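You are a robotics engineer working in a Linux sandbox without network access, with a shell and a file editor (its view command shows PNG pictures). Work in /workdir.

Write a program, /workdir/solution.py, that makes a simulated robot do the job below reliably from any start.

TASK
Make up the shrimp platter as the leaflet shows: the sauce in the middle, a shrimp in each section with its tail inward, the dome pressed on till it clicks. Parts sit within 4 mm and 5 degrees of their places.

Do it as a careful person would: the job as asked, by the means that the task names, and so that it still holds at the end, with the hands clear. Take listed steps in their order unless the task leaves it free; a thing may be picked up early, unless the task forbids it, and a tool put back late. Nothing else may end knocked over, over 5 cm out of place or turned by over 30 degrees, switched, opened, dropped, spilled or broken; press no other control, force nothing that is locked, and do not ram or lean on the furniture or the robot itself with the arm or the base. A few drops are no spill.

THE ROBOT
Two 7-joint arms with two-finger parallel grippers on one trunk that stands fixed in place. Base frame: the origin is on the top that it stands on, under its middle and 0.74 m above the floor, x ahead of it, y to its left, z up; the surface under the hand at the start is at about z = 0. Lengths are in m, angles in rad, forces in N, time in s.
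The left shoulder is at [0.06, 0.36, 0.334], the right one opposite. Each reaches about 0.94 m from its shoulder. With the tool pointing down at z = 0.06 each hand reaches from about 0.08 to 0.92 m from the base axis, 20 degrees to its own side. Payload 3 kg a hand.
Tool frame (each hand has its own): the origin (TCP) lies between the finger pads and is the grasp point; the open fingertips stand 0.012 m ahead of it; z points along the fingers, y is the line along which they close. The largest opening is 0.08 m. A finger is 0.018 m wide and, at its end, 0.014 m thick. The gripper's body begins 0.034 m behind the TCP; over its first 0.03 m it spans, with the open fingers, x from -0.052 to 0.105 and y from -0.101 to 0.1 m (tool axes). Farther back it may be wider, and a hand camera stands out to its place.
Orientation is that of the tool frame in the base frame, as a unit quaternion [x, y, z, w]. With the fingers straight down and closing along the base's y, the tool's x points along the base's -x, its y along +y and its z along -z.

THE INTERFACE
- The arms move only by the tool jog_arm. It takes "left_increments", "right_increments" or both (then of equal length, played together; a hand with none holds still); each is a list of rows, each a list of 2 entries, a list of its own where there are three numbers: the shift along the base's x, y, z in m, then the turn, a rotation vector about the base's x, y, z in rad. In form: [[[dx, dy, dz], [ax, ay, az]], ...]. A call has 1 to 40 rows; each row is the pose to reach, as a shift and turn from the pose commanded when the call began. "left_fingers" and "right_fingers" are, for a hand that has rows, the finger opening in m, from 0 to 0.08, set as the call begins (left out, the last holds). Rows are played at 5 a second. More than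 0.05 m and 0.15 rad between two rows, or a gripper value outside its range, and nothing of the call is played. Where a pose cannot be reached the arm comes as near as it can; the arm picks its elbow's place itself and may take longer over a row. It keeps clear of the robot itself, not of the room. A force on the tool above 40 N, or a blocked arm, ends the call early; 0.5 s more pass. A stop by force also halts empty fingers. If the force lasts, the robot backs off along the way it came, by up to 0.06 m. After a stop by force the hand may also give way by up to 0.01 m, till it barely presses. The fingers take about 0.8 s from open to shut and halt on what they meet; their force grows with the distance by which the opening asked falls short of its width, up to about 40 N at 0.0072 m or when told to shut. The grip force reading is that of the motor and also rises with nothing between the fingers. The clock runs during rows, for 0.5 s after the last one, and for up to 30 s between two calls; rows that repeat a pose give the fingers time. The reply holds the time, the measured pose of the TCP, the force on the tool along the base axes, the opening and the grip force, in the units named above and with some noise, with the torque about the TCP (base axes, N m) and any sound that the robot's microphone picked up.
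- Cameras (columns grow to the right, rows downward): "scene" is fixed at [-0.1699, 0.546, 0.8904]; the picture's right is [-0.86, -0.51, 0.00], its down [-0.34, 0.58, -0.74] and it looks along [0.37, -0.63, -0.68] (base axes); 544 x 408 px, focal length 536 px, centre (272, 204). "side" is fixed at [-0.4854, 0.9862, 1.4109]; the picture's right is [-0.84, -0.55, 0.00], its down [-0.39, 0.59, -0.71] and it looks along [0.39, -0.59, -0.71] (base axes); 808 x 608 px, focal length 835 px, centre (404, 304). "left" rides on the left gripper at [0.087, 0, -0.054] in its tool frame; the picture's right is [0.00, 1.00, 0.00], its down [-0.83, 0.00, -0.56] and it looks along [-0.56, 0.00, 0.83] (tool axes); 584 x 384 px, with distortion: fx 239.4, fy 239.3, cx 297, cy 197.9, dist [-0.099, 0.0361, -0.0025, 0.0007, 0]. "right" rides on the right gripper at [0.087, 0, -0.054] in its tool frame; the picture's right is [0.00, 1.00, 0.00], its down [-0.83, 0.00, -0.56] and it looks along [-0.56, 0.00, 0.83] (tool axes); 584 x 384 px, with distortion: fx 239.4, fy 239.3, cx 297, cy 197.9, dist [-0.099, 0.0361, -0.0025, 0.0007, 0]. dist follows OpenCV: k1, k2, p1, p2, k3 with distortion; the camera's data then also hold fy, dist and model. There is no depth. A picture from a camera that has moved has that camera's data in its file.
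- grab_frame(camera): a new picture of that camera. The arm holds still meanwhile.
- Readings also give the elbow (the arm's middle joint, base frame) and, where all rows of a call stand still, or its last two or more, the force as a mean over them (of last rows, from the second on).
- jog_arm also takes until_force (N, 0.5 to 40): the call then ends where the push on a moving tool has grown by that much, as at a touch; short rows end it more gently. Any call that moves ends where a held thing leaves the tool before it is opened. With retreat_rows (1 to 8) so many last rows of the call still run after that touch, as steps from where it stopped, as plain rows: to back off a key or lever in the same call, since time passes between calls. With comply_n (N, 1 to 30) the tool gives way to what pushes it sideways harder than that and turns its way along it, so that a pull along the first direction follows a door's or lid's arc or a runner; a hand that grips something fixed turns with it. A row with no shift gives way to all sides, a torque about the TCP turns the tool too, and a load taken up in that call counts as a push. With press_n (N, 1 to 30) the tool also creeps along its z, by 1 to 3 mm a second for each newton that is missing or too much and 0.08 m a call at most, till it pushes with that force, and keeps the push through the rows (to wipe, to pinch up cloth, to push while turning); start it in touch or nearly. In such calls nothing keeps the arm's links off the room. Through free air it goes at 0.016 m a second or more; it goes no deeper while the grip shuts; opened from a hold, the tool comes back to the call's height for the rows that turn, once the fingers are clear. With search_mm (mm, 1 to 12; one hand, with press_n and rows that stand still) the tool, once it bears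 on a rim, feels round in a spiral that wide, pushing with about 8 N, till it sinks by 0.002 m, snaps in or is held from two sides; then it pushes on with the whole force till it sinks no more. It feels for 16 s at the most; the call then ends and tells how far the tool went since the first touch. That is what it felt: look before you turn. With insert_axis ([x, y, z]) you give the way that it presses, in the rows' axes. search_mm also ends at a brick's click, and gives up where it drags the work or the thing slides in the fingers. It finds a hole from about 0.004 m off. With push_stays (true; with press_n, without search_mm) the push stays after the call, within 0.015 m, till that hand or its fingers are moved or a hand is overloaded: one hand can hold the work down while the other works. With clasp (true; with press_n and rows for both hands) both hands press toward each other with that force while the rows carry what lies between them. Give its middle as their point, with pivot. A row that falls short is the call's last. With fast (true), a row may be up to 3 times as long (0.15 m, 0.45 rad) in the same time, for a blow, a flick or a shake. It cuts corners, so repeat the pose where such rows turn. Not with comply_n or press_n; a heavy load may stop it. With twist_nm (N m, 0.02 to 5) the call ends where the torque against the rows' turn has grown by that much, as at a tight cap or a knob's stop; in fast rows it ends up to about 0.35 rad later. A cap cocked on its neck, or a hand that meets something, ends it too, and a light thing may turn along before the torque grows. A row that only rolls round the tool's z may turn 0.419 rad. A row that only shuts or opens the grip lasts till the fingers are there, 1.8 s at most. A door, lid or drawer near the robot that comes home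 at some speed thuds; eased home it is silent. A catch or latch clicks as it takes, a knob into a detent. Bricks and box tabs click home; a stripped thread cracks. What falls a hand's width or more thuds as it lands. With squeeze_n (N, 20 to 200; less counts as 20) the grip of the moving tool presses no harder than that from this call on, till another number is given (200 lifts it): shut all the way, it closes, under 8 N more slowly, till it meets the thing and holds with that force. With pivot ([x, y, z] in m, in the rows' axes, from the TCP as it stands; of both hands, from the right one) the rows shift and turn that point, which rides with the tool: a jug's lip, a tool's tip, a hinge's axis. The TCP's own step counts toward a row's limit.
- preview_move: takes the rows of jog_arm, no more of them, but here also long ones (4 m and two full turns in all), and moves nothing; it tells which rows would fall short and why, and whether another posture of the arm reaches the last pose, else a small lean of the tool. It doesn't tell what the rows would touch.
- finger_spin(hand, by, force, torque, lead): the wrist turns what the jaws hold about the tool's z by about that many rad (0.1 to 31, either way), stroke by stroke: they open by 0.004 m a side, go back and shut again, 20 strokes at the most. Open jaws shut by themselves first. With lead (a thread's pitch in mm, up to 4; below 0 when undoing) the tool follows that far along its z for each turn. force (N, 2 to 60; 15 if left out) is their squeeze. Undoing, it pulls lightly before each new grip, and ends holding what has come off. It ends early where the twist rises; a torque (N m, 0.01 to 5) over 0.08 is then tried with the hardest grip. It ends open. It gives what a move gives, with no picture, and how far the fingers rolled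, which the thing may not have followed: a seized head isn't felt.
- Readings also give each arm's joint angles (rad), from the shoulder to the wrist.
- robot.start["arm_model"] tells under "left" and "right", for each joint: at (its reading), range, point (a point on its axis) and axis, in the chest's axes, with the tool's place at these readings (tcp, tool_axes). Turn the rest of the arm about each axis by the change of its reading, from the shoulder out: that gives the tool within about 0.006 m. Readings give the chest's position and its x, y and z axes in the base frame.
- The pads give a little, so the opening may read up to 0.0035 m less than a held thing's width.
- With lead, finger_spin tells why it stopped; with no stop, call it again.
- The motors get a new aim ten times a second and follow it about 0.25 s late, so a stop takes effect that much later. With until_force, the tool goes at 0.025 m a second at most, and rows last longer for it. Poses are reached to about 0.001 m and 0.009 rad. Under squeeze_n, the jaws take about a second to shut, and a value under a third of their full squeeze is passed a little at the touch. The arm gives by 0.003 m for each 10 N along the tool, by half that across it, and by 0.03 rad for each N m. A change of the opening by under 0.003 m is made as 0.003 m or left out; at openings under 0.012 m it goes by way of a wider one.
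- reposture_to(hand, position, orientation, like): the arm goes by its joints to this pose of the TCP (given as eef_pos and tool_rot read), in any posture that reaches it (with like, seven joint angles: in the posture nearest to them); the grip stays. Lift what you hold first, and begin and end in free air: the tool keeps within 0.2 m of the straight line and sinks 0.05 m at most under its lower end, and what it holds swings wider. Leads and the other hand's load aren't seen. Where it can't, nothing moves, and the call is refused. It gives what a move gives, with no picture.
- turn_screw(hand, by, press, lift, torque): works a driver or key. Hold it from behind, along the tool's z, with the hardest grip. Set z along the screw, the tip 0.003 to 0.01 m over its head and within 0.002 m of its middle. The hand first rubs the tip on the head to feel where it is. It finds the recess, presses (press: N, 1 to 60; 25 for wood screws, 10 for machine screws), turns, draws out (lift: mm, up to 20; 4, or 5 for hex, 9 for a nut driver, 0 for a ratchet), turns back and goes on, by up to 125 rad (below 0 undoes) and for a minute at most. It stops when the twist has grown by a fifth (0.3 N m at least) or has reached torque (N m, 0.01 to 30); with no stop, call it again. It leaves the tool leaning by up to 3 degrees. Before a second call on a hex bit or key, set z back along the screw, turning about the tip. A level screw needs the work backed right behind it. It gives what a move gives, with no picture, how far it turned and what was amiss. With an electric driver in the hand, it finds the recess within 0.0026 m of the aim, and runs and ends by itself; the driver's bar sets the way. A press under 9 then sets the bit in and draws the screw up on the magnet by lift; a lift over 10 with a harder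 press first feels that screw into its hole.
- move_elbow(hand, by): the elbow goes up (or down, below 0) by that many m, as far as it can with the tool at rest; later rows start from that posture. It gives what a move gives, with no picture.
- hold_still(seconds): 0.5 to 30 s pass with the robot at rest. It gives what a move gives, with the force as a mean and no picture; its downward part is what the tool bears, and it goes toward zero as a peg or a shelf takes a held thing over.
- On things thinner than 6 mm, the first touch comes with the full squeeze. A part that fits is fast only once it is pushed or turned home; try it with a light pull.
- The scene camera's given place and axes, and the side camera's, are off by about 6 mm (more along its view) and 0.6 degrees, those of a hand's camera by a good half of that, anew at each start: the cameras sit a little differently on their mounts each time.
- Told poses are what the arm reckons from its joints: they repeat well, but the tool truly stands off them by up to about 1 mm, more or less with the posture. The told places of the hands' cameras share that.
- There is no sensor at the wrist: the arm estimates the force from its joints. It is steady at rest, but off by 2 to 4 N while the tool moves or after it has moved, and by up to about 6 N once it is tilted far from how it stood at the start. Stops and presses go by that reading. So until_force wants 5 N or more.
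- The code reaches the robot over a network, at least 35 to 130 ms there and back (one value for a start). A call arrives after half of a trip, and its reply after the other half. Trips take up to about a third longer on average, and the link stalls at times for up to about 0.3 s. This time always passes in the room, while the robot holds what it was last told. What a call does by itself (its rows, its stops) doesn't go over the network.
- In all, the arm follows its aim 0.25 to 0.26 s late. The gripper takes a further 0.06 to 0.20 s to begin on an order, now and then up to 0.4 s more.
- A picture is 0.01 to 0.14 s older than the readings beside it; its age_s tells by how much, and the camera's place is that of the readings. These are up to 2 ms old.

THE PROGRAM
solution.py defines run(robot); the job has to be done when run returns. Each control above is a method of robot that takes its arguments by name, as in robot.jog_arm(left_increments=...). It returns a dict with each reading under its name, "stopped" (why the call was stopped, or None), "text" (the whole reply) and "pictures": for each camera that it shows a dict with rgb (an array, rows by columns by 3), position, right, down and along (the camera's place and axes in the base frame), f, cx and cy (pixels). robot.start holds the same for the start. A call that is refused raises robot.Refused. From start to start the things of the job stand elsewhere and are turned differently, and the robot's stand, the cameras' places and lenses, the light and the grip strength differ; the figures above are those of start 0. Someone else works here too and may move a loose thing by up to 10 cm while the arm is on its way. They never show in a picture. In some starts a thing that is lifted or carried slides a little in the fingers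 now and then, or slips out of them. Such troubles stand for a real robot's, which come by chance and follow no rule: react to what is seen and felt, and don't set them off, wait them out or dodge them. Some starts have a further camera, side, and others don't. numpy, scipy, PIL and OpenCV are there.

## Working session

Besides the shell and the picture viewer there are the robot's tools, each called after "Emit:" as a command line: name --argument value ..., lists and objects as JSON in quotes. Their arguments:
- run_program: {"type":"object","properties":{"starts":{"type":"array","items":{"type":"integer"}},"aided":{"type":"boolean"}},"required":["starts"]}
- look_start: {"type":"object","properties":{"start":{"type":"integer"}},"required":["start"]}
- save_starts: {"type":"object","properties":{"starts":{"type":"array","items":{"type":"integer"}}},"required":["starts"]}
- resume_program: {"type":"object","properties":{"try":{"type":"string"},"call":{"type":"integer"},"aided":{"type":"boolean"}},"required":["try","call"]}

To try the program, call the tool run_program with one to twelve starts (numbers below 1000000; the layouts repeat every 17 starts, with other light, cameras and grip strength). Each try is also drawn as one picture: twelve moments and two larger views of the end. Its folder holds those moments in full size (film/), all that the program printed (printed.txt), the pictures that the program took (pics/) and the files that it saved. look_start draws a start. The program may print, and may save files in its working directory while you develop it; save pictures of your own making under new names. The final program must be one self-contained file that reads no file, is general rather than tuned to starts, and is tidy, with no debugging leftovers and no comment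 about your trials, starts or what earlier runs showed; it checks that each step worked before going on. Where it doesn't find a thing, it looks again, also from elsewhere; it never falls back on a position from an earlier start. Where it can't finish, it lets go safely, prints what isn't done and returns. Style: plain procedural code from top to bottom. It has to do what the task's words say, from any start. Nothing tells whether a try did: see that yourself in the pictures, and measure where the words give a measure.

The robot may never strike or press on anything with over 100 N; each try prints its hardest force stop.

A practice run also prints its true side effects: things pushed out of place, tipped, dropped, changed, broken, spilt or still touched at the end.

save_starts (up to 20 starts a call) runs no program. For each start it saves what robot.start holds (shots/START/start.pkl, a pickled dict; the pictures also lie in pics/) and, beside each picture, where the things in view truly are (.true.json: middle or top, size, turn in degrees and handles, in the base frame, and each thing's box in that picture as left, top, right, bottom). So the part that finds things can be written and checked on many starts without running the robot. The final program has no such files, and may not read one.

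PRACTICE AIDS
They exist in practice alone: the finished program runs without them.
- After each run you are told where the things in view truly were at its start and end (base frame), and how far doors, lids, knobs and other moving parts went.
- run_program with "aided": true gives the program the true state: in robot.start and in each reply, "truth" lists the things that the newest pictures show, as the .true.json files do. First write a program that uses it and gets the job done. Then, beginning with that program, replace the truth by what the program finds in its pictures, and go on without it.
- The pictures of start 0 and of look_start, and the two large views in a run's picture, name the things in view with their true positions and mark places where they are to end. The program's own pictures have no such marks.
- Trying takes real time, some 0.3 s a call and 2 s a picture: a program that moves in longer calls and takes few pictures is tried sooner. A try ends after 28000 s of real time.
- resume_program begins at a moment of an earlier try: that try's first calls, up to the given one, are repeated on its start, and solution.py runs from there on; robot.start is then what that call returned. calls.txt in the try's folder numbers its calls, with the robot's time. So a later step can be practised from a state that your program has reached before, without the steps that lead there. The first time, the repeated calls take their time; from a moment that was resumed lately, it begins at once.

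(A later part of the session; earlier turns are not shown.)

```bash
cd /workdir/dev; cat p0_head.py p1_arm.py p2_move.py
```

```text
"""Makes up the shrimp platter: the sauce cup, then eight shrimps, then the dome.

Everything is found with the hand cameras. Lengths are in m, angles in rad, in the base frame.
"""
from types import SimpleNamespace

import cv2
import numpy as np
from numpy.linalg import norm
from scipy import ndimage
from scipy.optimize import least_squares
from scipy.spatial.distance import cdist
from scipy.spatial.transform import Rotation


ROUNDS = 20  # how often the table is looked over before the job is given up


class Trouble(Exception):
    """A step didn't work; the caller looks again and tries anew."""


class OutOfReach(Trouble):
    """No hand can get at a thing as it lies now."""


# ---------------------------------------------------------------- the arms

SIDE = {'left': 1, 'right': -1}
OTHER = {'left': 'right', 'right': 'left'}
UP = np.array([0.0, 0.0, 1.0])
LIMITS = np.array([[-2.862, 2.862], [-1.728, 1.728], [-2.862, 2.862], [0.55, 3.037],
                   [-2.862, 2.862], [-0.576, 3.124], [-3.648, 2.077]])
LINKS = np.array([[0, 0, 0], [0, 0, 0], [0.0825, 0, 0.316], [-0.0825, 0, 0.384],
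                  [0, 0, 0], [-0.088, 0, 0.107], [0, 0, 0.1]])
PARKED = np.array([[turn, -0.45, 0, 1.6, 0, 2.3, 0] for turn in (-0.8, -1.4, -0.2, -2.0, -2.6, 0.3)])
ARM_GIVE = 0.0003  # how far the tool yields for each newton along it
CAMERA_ON_TOOL = np.array([0.0867, 0, -0.054])
CAMERA_AXES = np.array([[0, -0.827, -0.5622], [1, 0, 0], [0, -0.5622, 0.827]])  # right, down, along, as columns


def chain(first, last, count):
    return np.linspace(first, last, count).tolist()


# Balls (x, y, z, radius) that stand for the seven links, each in the frame that link_frames gives.
LINK_BALLS = [
    chain([0, -0.075, 0, 0.056], [0, 0.075, 0, 0.056], 3),
    chain([0, 0, 0.1, 0.058], [0, 0, 0.25, 0.056], 3),
    chain([0, -0.06, 0, 0.053], [0, 0.06, 0, 0.053], 3),
    chain([0, 0, -0.3, 0.056], [0, 0, -0.21, 0.055], 2),
    chain([0, 0.055, -0.15, 0.04], [0, 0.08, 0, 0.047], 4) + [[0, 0, 0, 0.05]],
    chain([0, 0, -0.15, 0.046], [0, 0, -0.035, 0.046], 4),
    chain([0, -0.072, -0.066, 0.034], [0, 0.072, -0.066, 0.034], 5)
    + [[0.082, 0, -0.06, 0.026], [0.045, 0, -0.08, 0.025], [-0.032, 0, -0.056, 0.019]]
    + [ball for s in (-1, 1) for ball in ([0, 0.06 * s, -0.12, 0.025], [0, 0.036 * s, 0, 0.011])]]
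BALLS = np.concatenate(LINK_BALLS)
LINK_OF_BALL = np.repeat(np.arange(7), [len(balls) for balls in LINK_BALLS])
IS_FINGER = (LINK_OF_BALL == 6) & (BALLS[:, 2] == 0)
# The same for what doesn't move: the mast with its bracket and its head, and the columns under the shoulders.
STAND_BALLS = np.array(
    [[0, 0, 0.02, 0.05]] + chain([0.035, 0, 0.095, 0.026], [-0.07, 0, 0.095, 0.026], 4)
    + chain([-0.005, 0, 0.14, 0.028], [-0.126, 0, 0.697, 0.028], 12)
    + chain([-0.135, 0, 0.74, 0.05], [-0.17, 0, 1.2, 0.18], 9)
    + [ball for y in (-0.36, 0.36) for ball in chain([0.06, y, 0.16, 0.062], [0.06, y, 0.28, 0.06], 4)])


def about(axis, angle):
    """Rotation matrices about a base axis, one for each angle."""
    angle = np.asarray(angle, float)
    i, j = {'x': (1, 2), 'y': (2, 0), 'z': (0, 1)}[axis]
    matrix = np.zeros(angle.shape + (3, 3)) + np.eye(3)
    matrix[..., i, i] = matrix[..., j, j] = np.cos(angle)
    matrix[..., j, i], matrix[..., i, j] = np.sin(angle), -np.sin(angle)
    return matrix


def wrap(angle, period=2 * np.pi):
    return (angle + period / 2) % period - period / 2


def pointing_down(yaw, pitch=0.0, roll=0.0):
    """The tool's axes with the fingers down; a pitch above 0 swings them away from the camera."""
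    return about('z', yaw) @ about('y', np.pi - pitch) @ about('x', roll)


def shoulder(hand):
    return np.array([0.06, 0.36 * SIDE[hand], 0.334])


def link_frames(hand, q):
    """Place and axes after each joint, for one posture or many; the last is the tool's."""
    p, R, frames = shoulder(hand), np.eye(3), []
    for k, axis in enumerate('zyzyzyz'):
        R = R @ about(axis, q[..., k] * (-SIDE[hand] if axis == 'z' else 1))
        p = p + R @ LINKS[k]
        frames.append((p, R))
    return frames


def postures(hand, p, R):
    """The joint angles that put the tool at this pose, sampled along the last joint."""
    last = np.arange(*LIMITS[6], 0.02)
    q7, branch = np.tile(last, 4), np.repeat(np.arange(4), len(last))
    flange = R @ about('z', SIDE[hand] * q7)
    reach = p - flange @ (LINKS[5] + LINKS[6]) - shoulder(hand)
    upper, fore = norm(LINKS[2:4], axis=1)
    with np.errstate(invalid='ignore', divide='ignore'):
        q4 = np.arccos(((reach ** 2).sum(1) - upper ** 2 - fore ** 2) / (2 * upper * fore)) + 0.467
        at_elbow = about('y', -q4) @ LINKS[2] + LINKS[3]
        at_wrist = np.einsum('nij,ni->nj', flange, reach)
        q5 = np.arcsin(-at_wrist[:, 1] / at_elbow[:, 0])
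        q5 = np.where(branch % 2, np.sign(q5) * np.pi - q5, q5)
        q6 = np.arctan2(at_elbow[:, 0] * np.cos(q5), at_elbow[:, 2]) - np.arctan2(at_wrist[:, 0], at_wrist[:, 2])
        q6 = wrap(q6 - 2) + 2
        arm = flange @ about('y', -q6) @ about('z', -q5) @ about('y', -q4)
        s = np.where(branch // 2, -1, 1)
        q = np.c_[np.arctan2(s * arm[:, 1, 2], s * arm[:, 0, 2]), s * np.arccos(arm[:, 2, 2]),
                  np.arctan2(s * arm[:, 2, 1], -s * arm[:, 2, 0]), q4, q5, q6, q7]
    q[:, 0:5:2] *= -SIDE[hand]
    return q[((q > LIMITS[:, 0]) & (q < LIMITS[:, 1])).all(1)]


def ball_places(hand, q):
    """Where an arm's balls are, for one posture or many; the left arm is the mirror image of the right."""
    local = BALLS[:, :3] * [1, -SIDE[hand], 1]
    return np.concatenate([p[..., None, :] + local[LINK_OF_BALL == k] @ np.swapaxes(R, -1, -2)
                           for k, (p, R) in enumerate(link_frames(hand, q))], -2)


def gap_to(P, balls):
    """How far the outer links of an arm stay from some balls; P holds the arm's own (postures, balls, 3)."""
    outer = LINK_OF_BALL >= 2
    gaps = (cdist(P[:, outer].reshape(-1, 3), balls[:, :3]) - balls[:, 3]).min(1)
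    return (gaps.reshape(len(P), -1) - BALLS[outer, 3]).min(1)


def arm_balls(hand, q=None):
    """An arm with the room that the other leaves round it; with no posture it is a column: it can be turned aside."""
    if q is None:
        return np.array(chain([*shoulder(hand), 0.1], [*shoulder(hand)[:2], 0.7, 0.11], 5))
    return np.c_[ball_places(hand, q), BALLS[:, 3] + 0.03]


def beside_feet(P):
    """How far points stay from the arms' feet, as seen from above."""
    return np.hypot(P[..., 0] - np.clip(P[..., 0], 0.03, 0.065), abs(P[..., 1]) - 0.36) - 0.103


def robot_gap(hand, P, other_q=None):
    """How far an arm stays from the stand, the other arm, the arms' feet and itself."""
    radius, outer = BALLS[:, 3], LINK_OF_BALL >= 2
    gap = gap_to(P, np.r_[STAND_BALLS, arm_balls(OTHER[hand], other_q)])
    beside = beside_feet(P[:, outer])
    feet = np.where(P[:, outer, 2] > 0.145, np.hypot(np.maximum(beside, 0), P[:, outer, 2] - 0.145), beside)
    gap = np.minimum(gap, (feet - radius[outer]).min(1))
    for a, b, room in ((LINK_OF_BALL >= 4, LINK_OF_BALL <= 1, 0.025), (LINK_OF_BALL == 6, LINK_OF_BALL == 3, 0)):
        apart = norm(P[:, a, None] - P[:, None, b], axis=3) - radius[a, None] - radius[b]
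        gap = np.minimum(gap, apart.min((1, 2)) - room)
    return gap


def room_gap(job, P):
    """How far points stay from the leaning leaflet, and from the window and its sill behind it."""
    local = (P - job.leaflet.foot) @ about('z', job.leaflet.yaw)
    face = -0.866 * local[..., 0] + 0.5 * local[..., 2]
    beside = np.maximum(abs(local[..., 1]) - job.leaflet.half_width, local[..., 2] - 0.27)
    window = job.leaflet.foot[0] + 0.16 - P[..., 0]
    sill = np.maximum(window - 0.03, P[..., 2] - 0.145)
    return np.minimum(np.maximum(face, beside), np.minimum(window, sill))


def strain(job, hand, Q):
    """The cost of postures: it grows near a joint's end, near anything the arm could meet, and behind the mast."""
    P = ball_places(hand, Q)
    robot = robot_gap(hand, P)
    room = (np.minimum(room_gap(job, P), P[..., 2] + IS_FINGER) - BALLS[:, 3]).min(1)
    slack = np.minimum(Q - LIMITS[:, 0], LIMITS[:, 1] - Q).min(1)
    cost = 1.0 * abs(Q[:, 4]) + 0.15 * abs(Q[:, 2]) + 0.1 * abs(Q[:, 0]) + 1.0 * (Q[:, 1] > 1.3)
    cost += 4 * (P[:, LINK_OF_BALL == 2, 0].mean(1) < -0.15)
    for gap, comfortable in ((robot, 0.04), (robot, 0.012), (room, 0.03), (slack, 0.2)):
        cost += 4 * np.clip(1 - gap / comfortable, 0, None) ** 2
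    return np.where((robot > 0.001) & (room > 0.004) & (slack > 0.03), cost, np.inf)


def easiest_posture(job, hand, p, R, near=None):
    """The cost and the joint angles of the easiest posture for a pose; the cost is inf if there is none."""
    Q = postures(hand, p, R)
    if near is not None:
        Q = Q[abs(Q - near).max(1) < 0.8]
    if not len(Q):
        return np.inf, None
    Q = Q[::max(1, len(Q) // 40)]
    cost = strain(job, hand, Q) + (0 if near is None else 2 * norm(Q - near, axis=1))
    return cost.min(), Q[cost.argmin()] if cost.min() < np.inf else None


def approach_posture(job, hand, p, R, back):
    """The same for a pose that is come to in a straight line; the posture is that of the line's start."""
    cost, q = easiest_posture(job, hand, p, R)
    if cost < np.inf:
        more, q = easiest_posture(job, hand, p + back, R, q)
        cost += 0.3 * more
    return cost, q


# ---------------------------------------------------------------- moving

def command(job, control, **arguments):
    job.now = getattr(job.robot, control)(**arguments)
    return job.now


def joints(job, hand):
    return np.array(job.now[hand + '_joint angles'])


def tool_pose(job, hand):
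    return np.array(job.now[hand + '_eef_pos']), Rotation.from_quat(job.now[hand + '_tool_rot']).as_matrix()


def rows_to(job, hand, p, R, step):
    here, axes = tool_pose(job, hand)
    shift, turn = p - here, Rotation.from_matrix(R @ axes.T).as_rotvec()
    count = int(np.clip(np.ceil(max(norm(shift) / step, norm(turn) / 0.1)), 1, 40))
    return {hand + '_increments': [[(shift * k / count).tolist(), (turn * k / count).tolist()]
                                   for k in range(1, count + 1)]}


def still_rows(hand, count):
    return {hand + '_increments': [[[0, 0, 0], [0, 0, 0]]] * count}


def slide(job, hand, p, R, step=0.02, opening=None, **options):
    """Moves the tool in a straight line and returns by how much it fell short."""
    if opening is not None:
        options[hand + '_fingers'] = float(opening)
    command(job, 'jog_arm', **rows_to(job, hand, p, R, step), **options)
    return norm(tool_pose(job, hand)[0] - p)


def nudge(job, hand, up):
    """Shifts the tool's aim a little up or down; against something firm, that changes the push."""
    return command(job, 'jog_arm', **{hand + '_increments': [[[0, 0, float(up)], [0, 0, 0]]]})


def feel_down(job, hand, p, R):
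    """Goes the last of the way slowly and eases off at a touch; returns by how much it fell short.

    The force reading jumps at times, so an early touch is felt for a second time.
    """
    for _ in range(2):
        short = slide(job, hand, p, R, step=0.0015, until_force=5)
        stopped = job.now['stopped']
        if stopped:
            nudge(job, hand, 0.0005)
        if short < 0.0025 or not stopped:
            break
    return short


def in_reach(job, hand, p, R):
    return 'fall short' not in job.robot.preview_move(**rows_to(job, hand, p, R, 0.01))['text']


def set_fingers(job, hand, opening, rows=2, **options):
    """Opens or shuts the fingers with the arm at rest, and returns the gap that they come to."""
    options[hand + '_fingers'] = float(opening)
    for _ in range(2):
        if not command(job, 'jog_arm', **still_rows(hand, rows), **options)['stopped']:
            break
    return job.now[hand + '_finger_gap']


def way_gaps(job, hand, Q):
    """For postures along a way: the gaps to the robot, and to the room with what stands on the table."""
    P = ball_places(hand, Q)
    gap = np.minimum(room_gap(job, P), P[..., 2] - 0.045)
    if job.dome is not None:
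        gap = np.minimum(gap, np.maximum(norm(P[..., :2] - job.dome.pose[:2], axis=2) - 0.13, P[..., 2] - 0.1))
    return robot_gap(hand, P, joints(job, OTHER[hand])), (gap - BALLS[:, 3] - 0.01 * IS_FINGER).min(1)


def way_is_free(job, hand, a, b):
    """Whether the joints can turn evenly from a to b; near the ends the arm may be as tight as it is there."""
    Q = np.linspace(a, b, int(abs(b - a).max() / 0.04) + 3)
    gone, to_go = norm(Q - a, axis=1), norm(Q - b, axis=1)
    for gap in way_gaps(job, hand, Q):
        least = np.minimum(np.minimum(gap[0] + 0.02 * gone, gap[-1] + 0.02 * to_go) - 0.004, 0.02)
        if (gap < least).any():
            return False
    return True


def find_way(job, hand, goal):
    """The postures to pass through, ending with the goal. Ways grow from both ends till two of them meet."""
    start = joints(job, hand)
    if way_is_free(job, hand, start, goal):
        return [goal]
    trees = [[start]], [[goal]]
    for spread, tries in ((0.1, 0), (0.2, 0), (0.3, 0), (0.45, 0), (0.3, 2), (0.6, 2), (0.9, 2), (1.2, 2)):
        vias = start + (goal - start) * job.random.random((150, 1)) + spread * job.random.standard_normal((150, 7))
        vias = np.clip(vias, LIMITS[:, 0] + 0.2, LIMITS[:, 1] - 0.3)
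        vias = vias[np.minimum(*way_gaps(job, hand, vias)) > 0.025]
        for via in vias[np.argsort(norm(vias - start, axis=1) + norm(vias - goal, axis=1))]:
            ways = []
            for tree in trees:
                near = tree[:1] + sorted(tree[1:], key=lambda way: norm(way[-1] - via))[:tries]
                ways.append(next((way for way in near if way_is_free(job, hand, way[-1], via)), None))
                if ways[-1]:
                    tree.append(ways[-1] + [via])
            if all(ways):
                return ways[0][1:] + [via] + ways[1][::-1]
    raise Trouble('no free way for the arm')


def turn_joints(job, hand, q, halvings=6):
    """Turns the joints evenly to q, in legs short enough to keep to that way; tight bits go in straight lines."""
    start = joints(job, hand)
    p, R = link_frames(hand, q)[-1]
    if abs(q - start)[:6].max() < 1.3:
        try:
            command(job, 'reposture_to', hand=hand, position=p.tolist(),
                    orientation=Rotation.from_matrix(R).as_quat().tolist(), like=q.tolist())
        except job.robot.Refused:
            pass
        else:
            if job.now['stopped']:
                raise Trouble(job.now['stopped'])
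            return
    here, axes = tool_pose(job, hand)
    if norm(p - here) < 0.08 and Rotation.from_matrix(R @ axes.T).magnitude() < 0.4 and abs(q - start).max() < 1:
        if slide(job, hand, p, R) > 0.02:
            raise Trouble('the arm is blocked')
    elif halvings:
        turn_joints(job, hand, (start + q) / 2, halvings - 1)
        if abs((start + q) / 2 - joints(job, hand)).max() > 1:
            raise Trouble('the arm leaves its way')
        turn_joints(job, hand, q, halvings - 1)
    else:
        raise Trouble('the arm does not come to its posture')


def swing(job, hand, goal):
    """Follows a free way to a posture; the way is sought anew if the arm picks another posture on it than asked."""
    way = find_way(job, hand, goal)
    for _ in range(30):
        start = joints(job, hand)
        legs = np.ceil(abs(way[0] - start)[:6].max() / 1.25)
        q = start + (way[0] - start) / legs if legs > 1 else way.pop(0)
        turn_joints(job, hand, q)
        if not way:
            return
        if abs(q - joints(job, hand)).max() > 0.2:
            way = find_way(job, hand, goal)
    raise Trouble('the arm does not come to its posture')


def make_room(job, hand, way):
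    """Parks the other arm where it leaves the most room for these postures, once its shoulder is free to turn."""
    other = OTHER[hand]
    P = ball_places(hand, np.array([joints(job, hand), *way]))
    gaps = np.array([gap_to(P, arm_balls(other, parked)) for parked in PARKED])
    room = np.minimum(gaps[:, 0], 0.02) + np.minimum(gaps[:, 1:].min(1), 0.07)
    there = abs(PARKED - joints(job, other)).max(1) < 0.2
    best = np.argmax(room + 0.004 * there - 0.0001 * np.arange(len(PARKED)))
    if there[best] or (gaps[there, 1:] > 0.015).all(1).any():
        return
    swept = np.concatenate([arm_balls(other, q)[:3] for q in np.linspace(joints(job, other), PARKED[best], 12)])
    if gap_to(P[:1], swept)[0] < 0:
        if job.held:
            return
        swing(job, hand, PARKED[0])
    swing(job, other, PARKED[best])


def travel(job, hand, q):
    make_room(job, hand, [q])
    swing(job, hand, q)


def go_to(job, hand, p, R, q, opening=None):
    """Brings the tool to a pose in free air; q is a posture at or near that pose."""
    if abs(q - joints(job, hand)).max() > 0.3:
        travel(job, hand, q)
    if slide(job, hand, p, R, opening=opening) > 0.008 or job.now['stopped']:
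        raise Trouble(job.now['stopped'] or 'the arm falls short')


def draw_back(job, hand, by):
    """Moves the tool back along its fingers."""
    p, R = tool_pose(job, hand)
    slide(job, hand, p - by * R[:, 2], R, step=0.012)
```

```bash
cd /workdir/dev; cat p5_things.py
```

```text
# ---------------------------------------------------------------- the things and their places

def grips(use, holds, pitches, follows=(0.26,), tilt=0, flips=(0, np.pi), clearance=0.002, pull=0.0):
    """Ways to take a thing. A hold is the point between the pads (mm, in the thing's axes), the direction in which
    they close (degrees), the opening to come with and the width there (mm), and its cost. Pull is how far one drags."""
    return [SimpleNamespace(use=use, point=np.array([x, y, z]) / 1000, opening=opening / 1000, width=width / 1000,
                            axes=about('z', np.radians(direction - 90)) @ about('x', tilt) @ pointing_down(flip),
                            pitch=np.radians(pitch), follow=follow, clearance=clearance, cost=cost + abs(pitch) / 12,
                            way=pull * about('z', np.radians(direction))[:, int(opening == 0)])
            for x, y, z, direction, opening, width, cost in holds
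            for flip in flips for pitch in pitches for follow in follows]


def shrimp_grips(use, side):
    """With one finger in its hollow a shrimp is held exactly, and there is room to let go in a section.

    Fingers that point toward its thin tail hold it less well. To take it off the platter the hand tilts, so that the
    outer finger gets over the rib. Holds on its head or over its length only fetch it from where that can't be done;
    out of a corner, the shut fingers drag it, and fingertips astride its back slide it off what hems it in.
    """
    mirror = np.array([1, side, 1, side, 1, 1, 1])
    hollow, low, over_rib = mirror * [[(-3.5, 7, 7, 95, 30, 20, 0)], [(-3.5, 7, 6, 95, 30, 20, 0)],
                                      [(-3.5, 7, 7, 95, 27, 20, 1.5)]]
    head = mirror * [(18, -14, 7, 0, 31, 21, 5.3), (18, -11, 7, 15, 31, 21, 5), (19, -10, 7, 30, 32, 23, 5.3),
                     (21, -9, 7, 45, 33, 24.5, 5.8), (19, -4, 7, 60, 35, 27, 6.3)]
    length = mirror * [(2, -6, 5, 150, 70, 53, 7.5), (4, -4, 5, 135, 68, 51, 7.5), (1, -7, 5, 165, 70, 53, 9)]
    narrow = mirror * [(18, -18, 7, 0, 26, 21, 7), (20, -15, 7, 15, 26, 21, 7), (16, -4, 7, 30, 28, 23, 7),
                       (20, -11, 7, 30, 28, 23, 7), (14, -1, 7, 45, 30, 25, 7), (22, -10, 7, 45, 29, 24, 7),
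                       (12, 1, 7, 60, 33, 27.5, 7.5), (13, 1, 7, 75, 36, 31, 8), (9, 0, 5, 120, 55, 48, 10),
                       (10, 1, 5, 135, 57, 51, 10), (-21, -13, 3.5, 0, 19, 13, 10)]
    hooks = mirror * [(-10, -6.5, 18.5, 0, 0, 0, 6), (-8, -10, 18.5, 15, 0, 0, 6), (-11, -3, 18.5, -15, 0, 0, 6)]
    astride = mirror * [(18, -11, 15, 0, 14, 14, 9), (16.5, -2, 14.5, 25, 14, 14, 9), (13, 3.5, 14, 45, 14, 14, 9),
                        (6, 9, 13.5, 65, 13, 13, 9), (-1.5, 10, 12, 90, 12, 12, 9)]
    in_hollow = (grips(use, hollow, (0, -8, 8), (0.26, 0.12, 0))
                 + grips(use, low, (-16, 16), (0.26, 0.12, 0), clearance=0)
                 + grips(use, over_rib, (0, -12, 12), [0.3], tilt=0.1, clearance=-0.001)
                 + grips('fetch', hollow, (-24, 24, -36), (0.26, 0), clearance=0))
    for grip in in_hollow:
        toward_tail = -(grip.axes @ about('y', -grip.pitch))[0, 2]
        grip.cost += 15 * max(0, toward_tail - 0.18)
    return (in_hollow + grips('fetch', [*head, *length], (0, -12, 12, -24, 24, -36), (0.26, 0), clearance=0.0005)
            + grips('fetch', narrow, (0, -15, 15), (0.26, 0), clearance=0)
            + grips('drag', hooks, [30], [0], flips=[np.pi * (side < 0)], pull=0.055 * side)
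            + grips('drag', astride, [0], [0], clearance=-0.003, pull=0.016)
            + grips('drag', astride, [0], [0], clearance=-0.003, pull=-0.016))


def columns_of(shape):
    rings, middles = shape.rings, shape.rings.mean(1)
    return np.c_[middles[:, :2], rings[..., 2].max(1), norm(rings[:, 0] - middles, axis=1) + 0.001,
                 np.ptp(rings[..., 2], axis=1) / 2]


# For each kind: how it is spotted and fitted, the share of its outline that must show, the lean up to which it counts
# as level, the height at which it is carried, by how much and with what force at most the fingers squeeze it, its
# upright columns (x, y, top, radius, height of the rounding at the top), and its grips.
A_SHRIMP = SimpleNamespace(
    name='shrimp', side=1, spot=spot_shrimps, shapes=[SHRIMP], free=FREE, share=0.63, level=0.16, radius=0.034,
    middle=0.008, carried=0.052, squeeze=0.007, force=20, columns=columns_of(SHRIMP), grips=shrimp_grips('place', 1))
AN_UPTURNED_SHRIMP = SimpleNamespace(**{**vars(A_SHRIMP), **dict(
    side=-1, shapes=[UPTURNED], level=0, columns=columns_of(UPTURNED),
    grips=shrimp_grips('fetch', -1) + grips('turn', [(18, 14, 7, 0, 31, 21, -2)], (25, 20), flips=[0]))})
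A_CUP = SimpleNamespace(
    name='sauce cup', spot=spot_cup, shapes=[CUP_LID], free=ROUND, share=0.63, level=0.06, radius=0.04,
    middle=0.018, carried=0.04, squeeze=0.004, force=20, columns=np.array([[0, 0, 0.038, 0.03, 0]]),
    grips=grips('place', [(0, 0, 20, turn, 76, 55, 0) for turn in range(0, 180, 20)], (0, -15, 15, -30)))
A_DOME = SimpleNamespace(
    name='dome', spot=spot_dome, shapes=[DOME_RIM, DOME_KNOB], free=ROUND, share=0.42, level=0.02, radius=0.135,
    middle=0.042, carried=0.055, squeeze=0.008, force=200,
    columns=np.array([[0, 0, 0.066, 0.132, 0], [0, 0, 0.086, 0.018, 0]]),
    grips=grips('place', [(0, 0, 71, turn, 56, 28, 0) for turn in range(0, 180, 30)], (0, -8, -16, 8)))


def things(job):
    return [job.cup, job.dome] + job.shrimps


def middle(thing):
    return placed(thing.pose, thing.kind.middle * UP)


def sections(job):
    """The poses in which the shrimps are to lie: head outward, tail inward."""
    return [level_pose(job.platter[:3] + about('z', yaw) @ [0.0865, 0.002, 0], 0.007, yaw)
            for yaw in job.platter[3] + np.arange(8) * np.pi / 4]


def off_centre(job, thing):
    return norm(middle(thing)[:2] - job.platter[:2])


def cup_is_in(job):
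    return off_centre(job, job.cup) < 0.0028 and lean_of(job.cup.pose) < 0.06 and job.cup.pose[2] < 0.011


def shrimp_is_in(job, shrimp):
    """Whether a shrimp lies right. One view measures it only roughly, so the finer verdict waits for several."""
    slack = 1 if shrimp.views > 1 else 2
    return shrimp.views > 0 and shrimp.kind is A_SHRIMP and lean_of(shrimp.pose) < 0.07 * slack and any(
        norm(middle(shrimp)[:2] - place[:2]) < 0.0027 * slack and abs(wrap(shrimp.pose[3] - place[3])) < 0.062 * slack
        for place in sections(job))


def free_sections(job, shrimp):
    """The far ones come first, so that no shrimp has to be carried over another."""
    return [place for place in sorted(sections(job), key=lambda place: -norm(place[:2] - job.board.middle))
            if all(norm(other.pose[:2] - place[:2]) > 0.045 for other in job.shrimps if other is not shrimp)]


def ground(job, xy, without):
    """The height of what lies at these places, leaving out one thing."""
    local = xy - job.platter[:2]
    radius = norm(local, axis=-1)
    rib = abs(wrap(np.arctan2(local[..., 1], local[..., 0]) - job.platter[3] - np.pi / 8, np.pi / 4)) * radius < 0.003
    height = np.select([radius < 0.027, radius < 0.034, radius < 0.115, radius < 0.122, radius < 0.136],
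                       [0.007, 0.02, 0.007 + 0.006 * rib, 0.024, 0.014], 0.008 * on_board(job.board, xy, 0.002))
    for thing in things(job):
        if thing is not without:
            tops, (radii, rounding) = placed(thing.pose, thing.kind.columns[:, :3]), thing.kind.columns[:, 3:].T
            inward = np.maximum(1 - ((xy[..., None, :] - tops[:, :2]) ** 2).sum(-1) / radii ** 2, 0)
            height = np.maximum(height, ((tops[:, 2] - rounding * (1 - np.sqrt(inward))) * (inward > 0)).max(-1))
    return height


def ground_under(job, thing, kind, pose):
    return ground(job, placed(pose, kind.columns[:, :3])[:, :2], thing)


def fit_thing(job, pictures, thing, guess, reaches=(12, 8, 5, 3, 2)):
    """Fits a thing's outline from a guess: share, kind and pose. One that lies level is set on what is under it.

    A shrimp that was only spotted may lie the other side up, or on top of another.
    """
    ways = [(guess.kind, guess.pose)]
    if guess.kind.name == 'shrimp' and not guess.views:
        ways.append((AN_UPTURNED_SHRIMP if guess.kind is A_SHRIMP else A_SHRIMP, guess.pose + [0, 0, 0, np.pi, 0, 0]))
        ways += [(guess.kind, guess.pose + [0, 0, 0.011, 0, 0, 0])] * int(off_centre(job, guess) < 0.14)
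    pose, share, kind, start = max(((*fit(pictures, kind.shapes, start, kind.free, reaches), kind, start)
                                    for kind, start in ways), key=lambda entry: entry[1])
    flat, under = [entry for entry in kind.free if entry in FLAT], ground_under(job, thing, kind, pose)
    rest = under[abs(under - pose[2]).argmin()]
    if lean_of(pose) < kind.level * (1 if np.ptp(under) == 0 else 0.5) and abs(rest - pose[2]) < 0.004:
        pose, share = fit(pictures, kind.shapes, level_pose(pose, rest, pose[3]), flat, (4, 2))
    elif kind is A_SHRIMP and share < 0.8:
        level, level_share = fit(pictures, kind.shapes, level_pose(start, under.min(), start[3]), flat, reaches)
        if level_share > share - 0.07 and (ground_under(job, thing, kind, level) == under.min()).all():
            pose, share = level, level_share
    if kind.name == 'shrimp':
        body = placed(pose, kind.shapes[0].rings.mean(1))[None]
        shown = max(pixels(picture.free, project(picture, body)).mean() for picture in pictures)
        share *= min(1, shown / 0.4) * (pose[2] > under.min() - 0.008)
    likely = -0.008 < pose[2] < under.max() + 0.015 + 0.03 * (kind is A_DOME) and lean_of(pose) < 1
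    return share * likely, kind, pose


def without_others(job, pictures, shrimp=None):
    """The pictures with the cup and the measured shrimps masked out: they hide the edges of a shrimp beside them."""
    others = [job.cup] + [other for other in job.shrimps if other.views and other is not shrimp]
    masked = []
    for picture in pictures:
        free = np.ones_like(picture.free)
        for other in others:
            rings = project(picture, placed(other.pose, other.kind.shapes[0].rings)).round().astype(np.int32)
            for pair in zip(rings, rings[1:]):
                cv2.fillConvexPoly(free, cv2.convexHull(np.concatenate(pair)), 0)
        masked.append(SimpleNamespace(**{**vars(picture), 'free': picture.free * cv2.erode(free, np.ones((7, 7)))}))
    return masked


def locate(job, pictures, thing):
    """Finds a thing anew in close pictures, where it was or near by."""
    if thing.kind.name == 'shrimp':
        pictures = without_others(job, pictures, thing)
    found = [fit_thing(job, pictures, thing, thing)]
    if found[0][0] < 0.78:
        cells = grid(thing.pose[:2], [0.11 + thing.kind.radius] * 2, TABLE_CELL)
        others = [other for other in job.shrimps + [job.cup] if other is not thing and thing.kind.name == 'shrimp']
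        found += [fit_thing(job, pictures, thing, guess) for guess in thing.kind.spot(job, pictures, cells)
                  if all(norm((guess.pose - other.pose)[:2]) > 0.022 for other in others)]
    share, kind, pose = max(found, key=lambda entry: entry[0] - 0.1 * (norm((entry[2] - thing.pose)[:2]) > 0.03))
    thing.views = len(pictures) * int(share > kind.share)
    if not thing.views:
        raise Trouble(f'the {kind.name} is not where it was seen')
    thing.kind, thing.pose = kind, pose


def locate_platter(job, pictures):
    """Checks that the platter still stands where it did; views from several sides refine its place."""
    pose, share = fit(pictures, [PLATTER], job.platter, ACROSS, (5, 3, 2))
    if share < 0.3 or norm(pose[:2] - job.platter[:2]) > 0.006:
        raise Trouble('the platter is not where it was seen')
    if len(pictures) > 1:
        job.platter = pose


def look_at_platter(job, hand):
    toward = np.arctan2(*(job.platter[:3] - shoulder(hand))[1::-1])
    pictures = []
    for turn, pitch, height in ((-1.4, -0.35, 0.25), (0, -0.45, 0.21), (1.4, -0.35, 0.25)):
        camera = job.platter[:3] + about('z', toward + turn) @ [-0.015 - 0.12 * height, 0, height]
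        pictures += look_from(job, hand, camera, toward + turn, pitch)
    return pictures


def check_platter(job, pictures):
    """Measures the platter and all that lies on it; the later searches are for shrimps that touch others."""
    if not pictures:
        raise Trouble('no view of the platter can be had')
    locate_platter(job, pictures)
    job.platter[3] = section_angle(pictures, job.platter)
    if off_centre(job, job.cup) < 0.13:
        locate(job, pictures, job.cup)
    elsewhere, job.shrimps = [shrimp for shrimp in job.shrimps if off_centre(job, shrimp) > 0.12], []
    cells = grid(job.platter[:2], (0.18, 0.18), TABLE_CELL)
    for least, enough in ((0.85, 0.63), (0.55, 0.63), (0.55, 0.47), (0.55, 0.47)):
        for shrimp in spot_shrimps(job, without_others(job, pictures), cells, least):
            if 0.02 < off_centre(job, shrimp) < 0.14 and len(job.shrimps) < 8:
                shrimp.score, shrimp.kind, shrimp.pose = fit_thing(job, without_others(job, pictures), shrimp, shrimp)
                if shrimp.score > enough:
                    shrimp.views = len(pictures)
                    job.shrimps.append(shrimp)
    for shrimp in [shrimp for shrimp in job.shrimps if shrimp.score < 0.75]:
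        shrimp.score, shrimp.kind, shrimp.pose = fit_thing(job, without_others(job, pictures, shrimp), shrimp, shrimp)
    job.shrimps = [shrimp for shrimp in job.shrimps if shrimp.score > shrimp.kind.share]
    job.shrimps += [shrimp for shrimp in elsewhere
                    if all(norm((shrimp.pose - other.pose)[:2]) > 0.015 for other in job.shrimps)]
    del job.shrimps[8:]


def look_over_table(job):
    """Finds the leaflet and the dome in wide views, which it returns; each time it looks from other places."""
    views = (0.38, 0.1, 0.45, 0, -0.35), (0.34, 0.46, 0.45, 0, -0.35), (0.2, 0.15, 0.4, -0.5, -0.6)
    pictures = []
    for hand, side in SIDE.items():
        for x, y, z, yaw, pitch in views:
            change = job.random.uniform(-1, 1, 4) * [0.03, 0.05, 0.02, 0.25] * (job.looks > 0)
            pictures += look_from(job, hand, [x, y * side, z] + change[:3], yaw * side + change[3], pitch)
    job.looks += 1
    job.leaflet = find_leaflet(job, pictures) or job.leaflet
    guesses = spot_dome(job, pictures, TABLE) + [job.dome] * (job.dome is not None)
    pose, share = max((fit(pictures, A_DOME.shapes, guess.pose, ROUND) for guess in guesses),
                      key=lambda entry: entry[1], default=(None, 0))
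    if share < 0.48:
        raise Trouble('the dome is not seen')
    on_the_table = lean_of(pose) < 0.04 and pose[2] < 0.01
    job.dome = SimpleNamespace(kind=A_DOME, pose=level_pose(pose) if on_the_table else pose)
    return pictures


def find_the_rest(job, pictures):
    """Finds the platter, the board, the cup and the shrimps."""
    job.platter = spot_platter(job, pictures)
    job.board = find_board(job, pictures) or job.board
    cups = [cup for cup in spot_cup(job, pictures, TABLE)
            if max(cup.score, fit(pictures, [CUP_LID], cup.pose, ROUND)[1]) > 0.8]
    if not (cups and job.board):
        raise Trouble('the sauce cup or the cutting board is not seen')
    job.cup = cups[0]
    close = look_at_platter(job, 'right') + look_at_platter(job, 'left')
    job.platter = calibrate(job, pictures + close, job.platter)
    job.shrimps, spots = [], spot_shrimps(job, pictures, TABLE, 0.6, 0.8)
    for spot in spots:
        share, spot.kind, spot.pose = fit_thing(job, pictures, spot, spot, (4, 3, 2))
        spot.score += share
    job.shrimps = sorted((spot for spot in spots if spot.score > 1.3), key=lambda spot: -spot.score)
    check_platter(job, close)
    job.clutter = find_clutter(job, pictures)
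```

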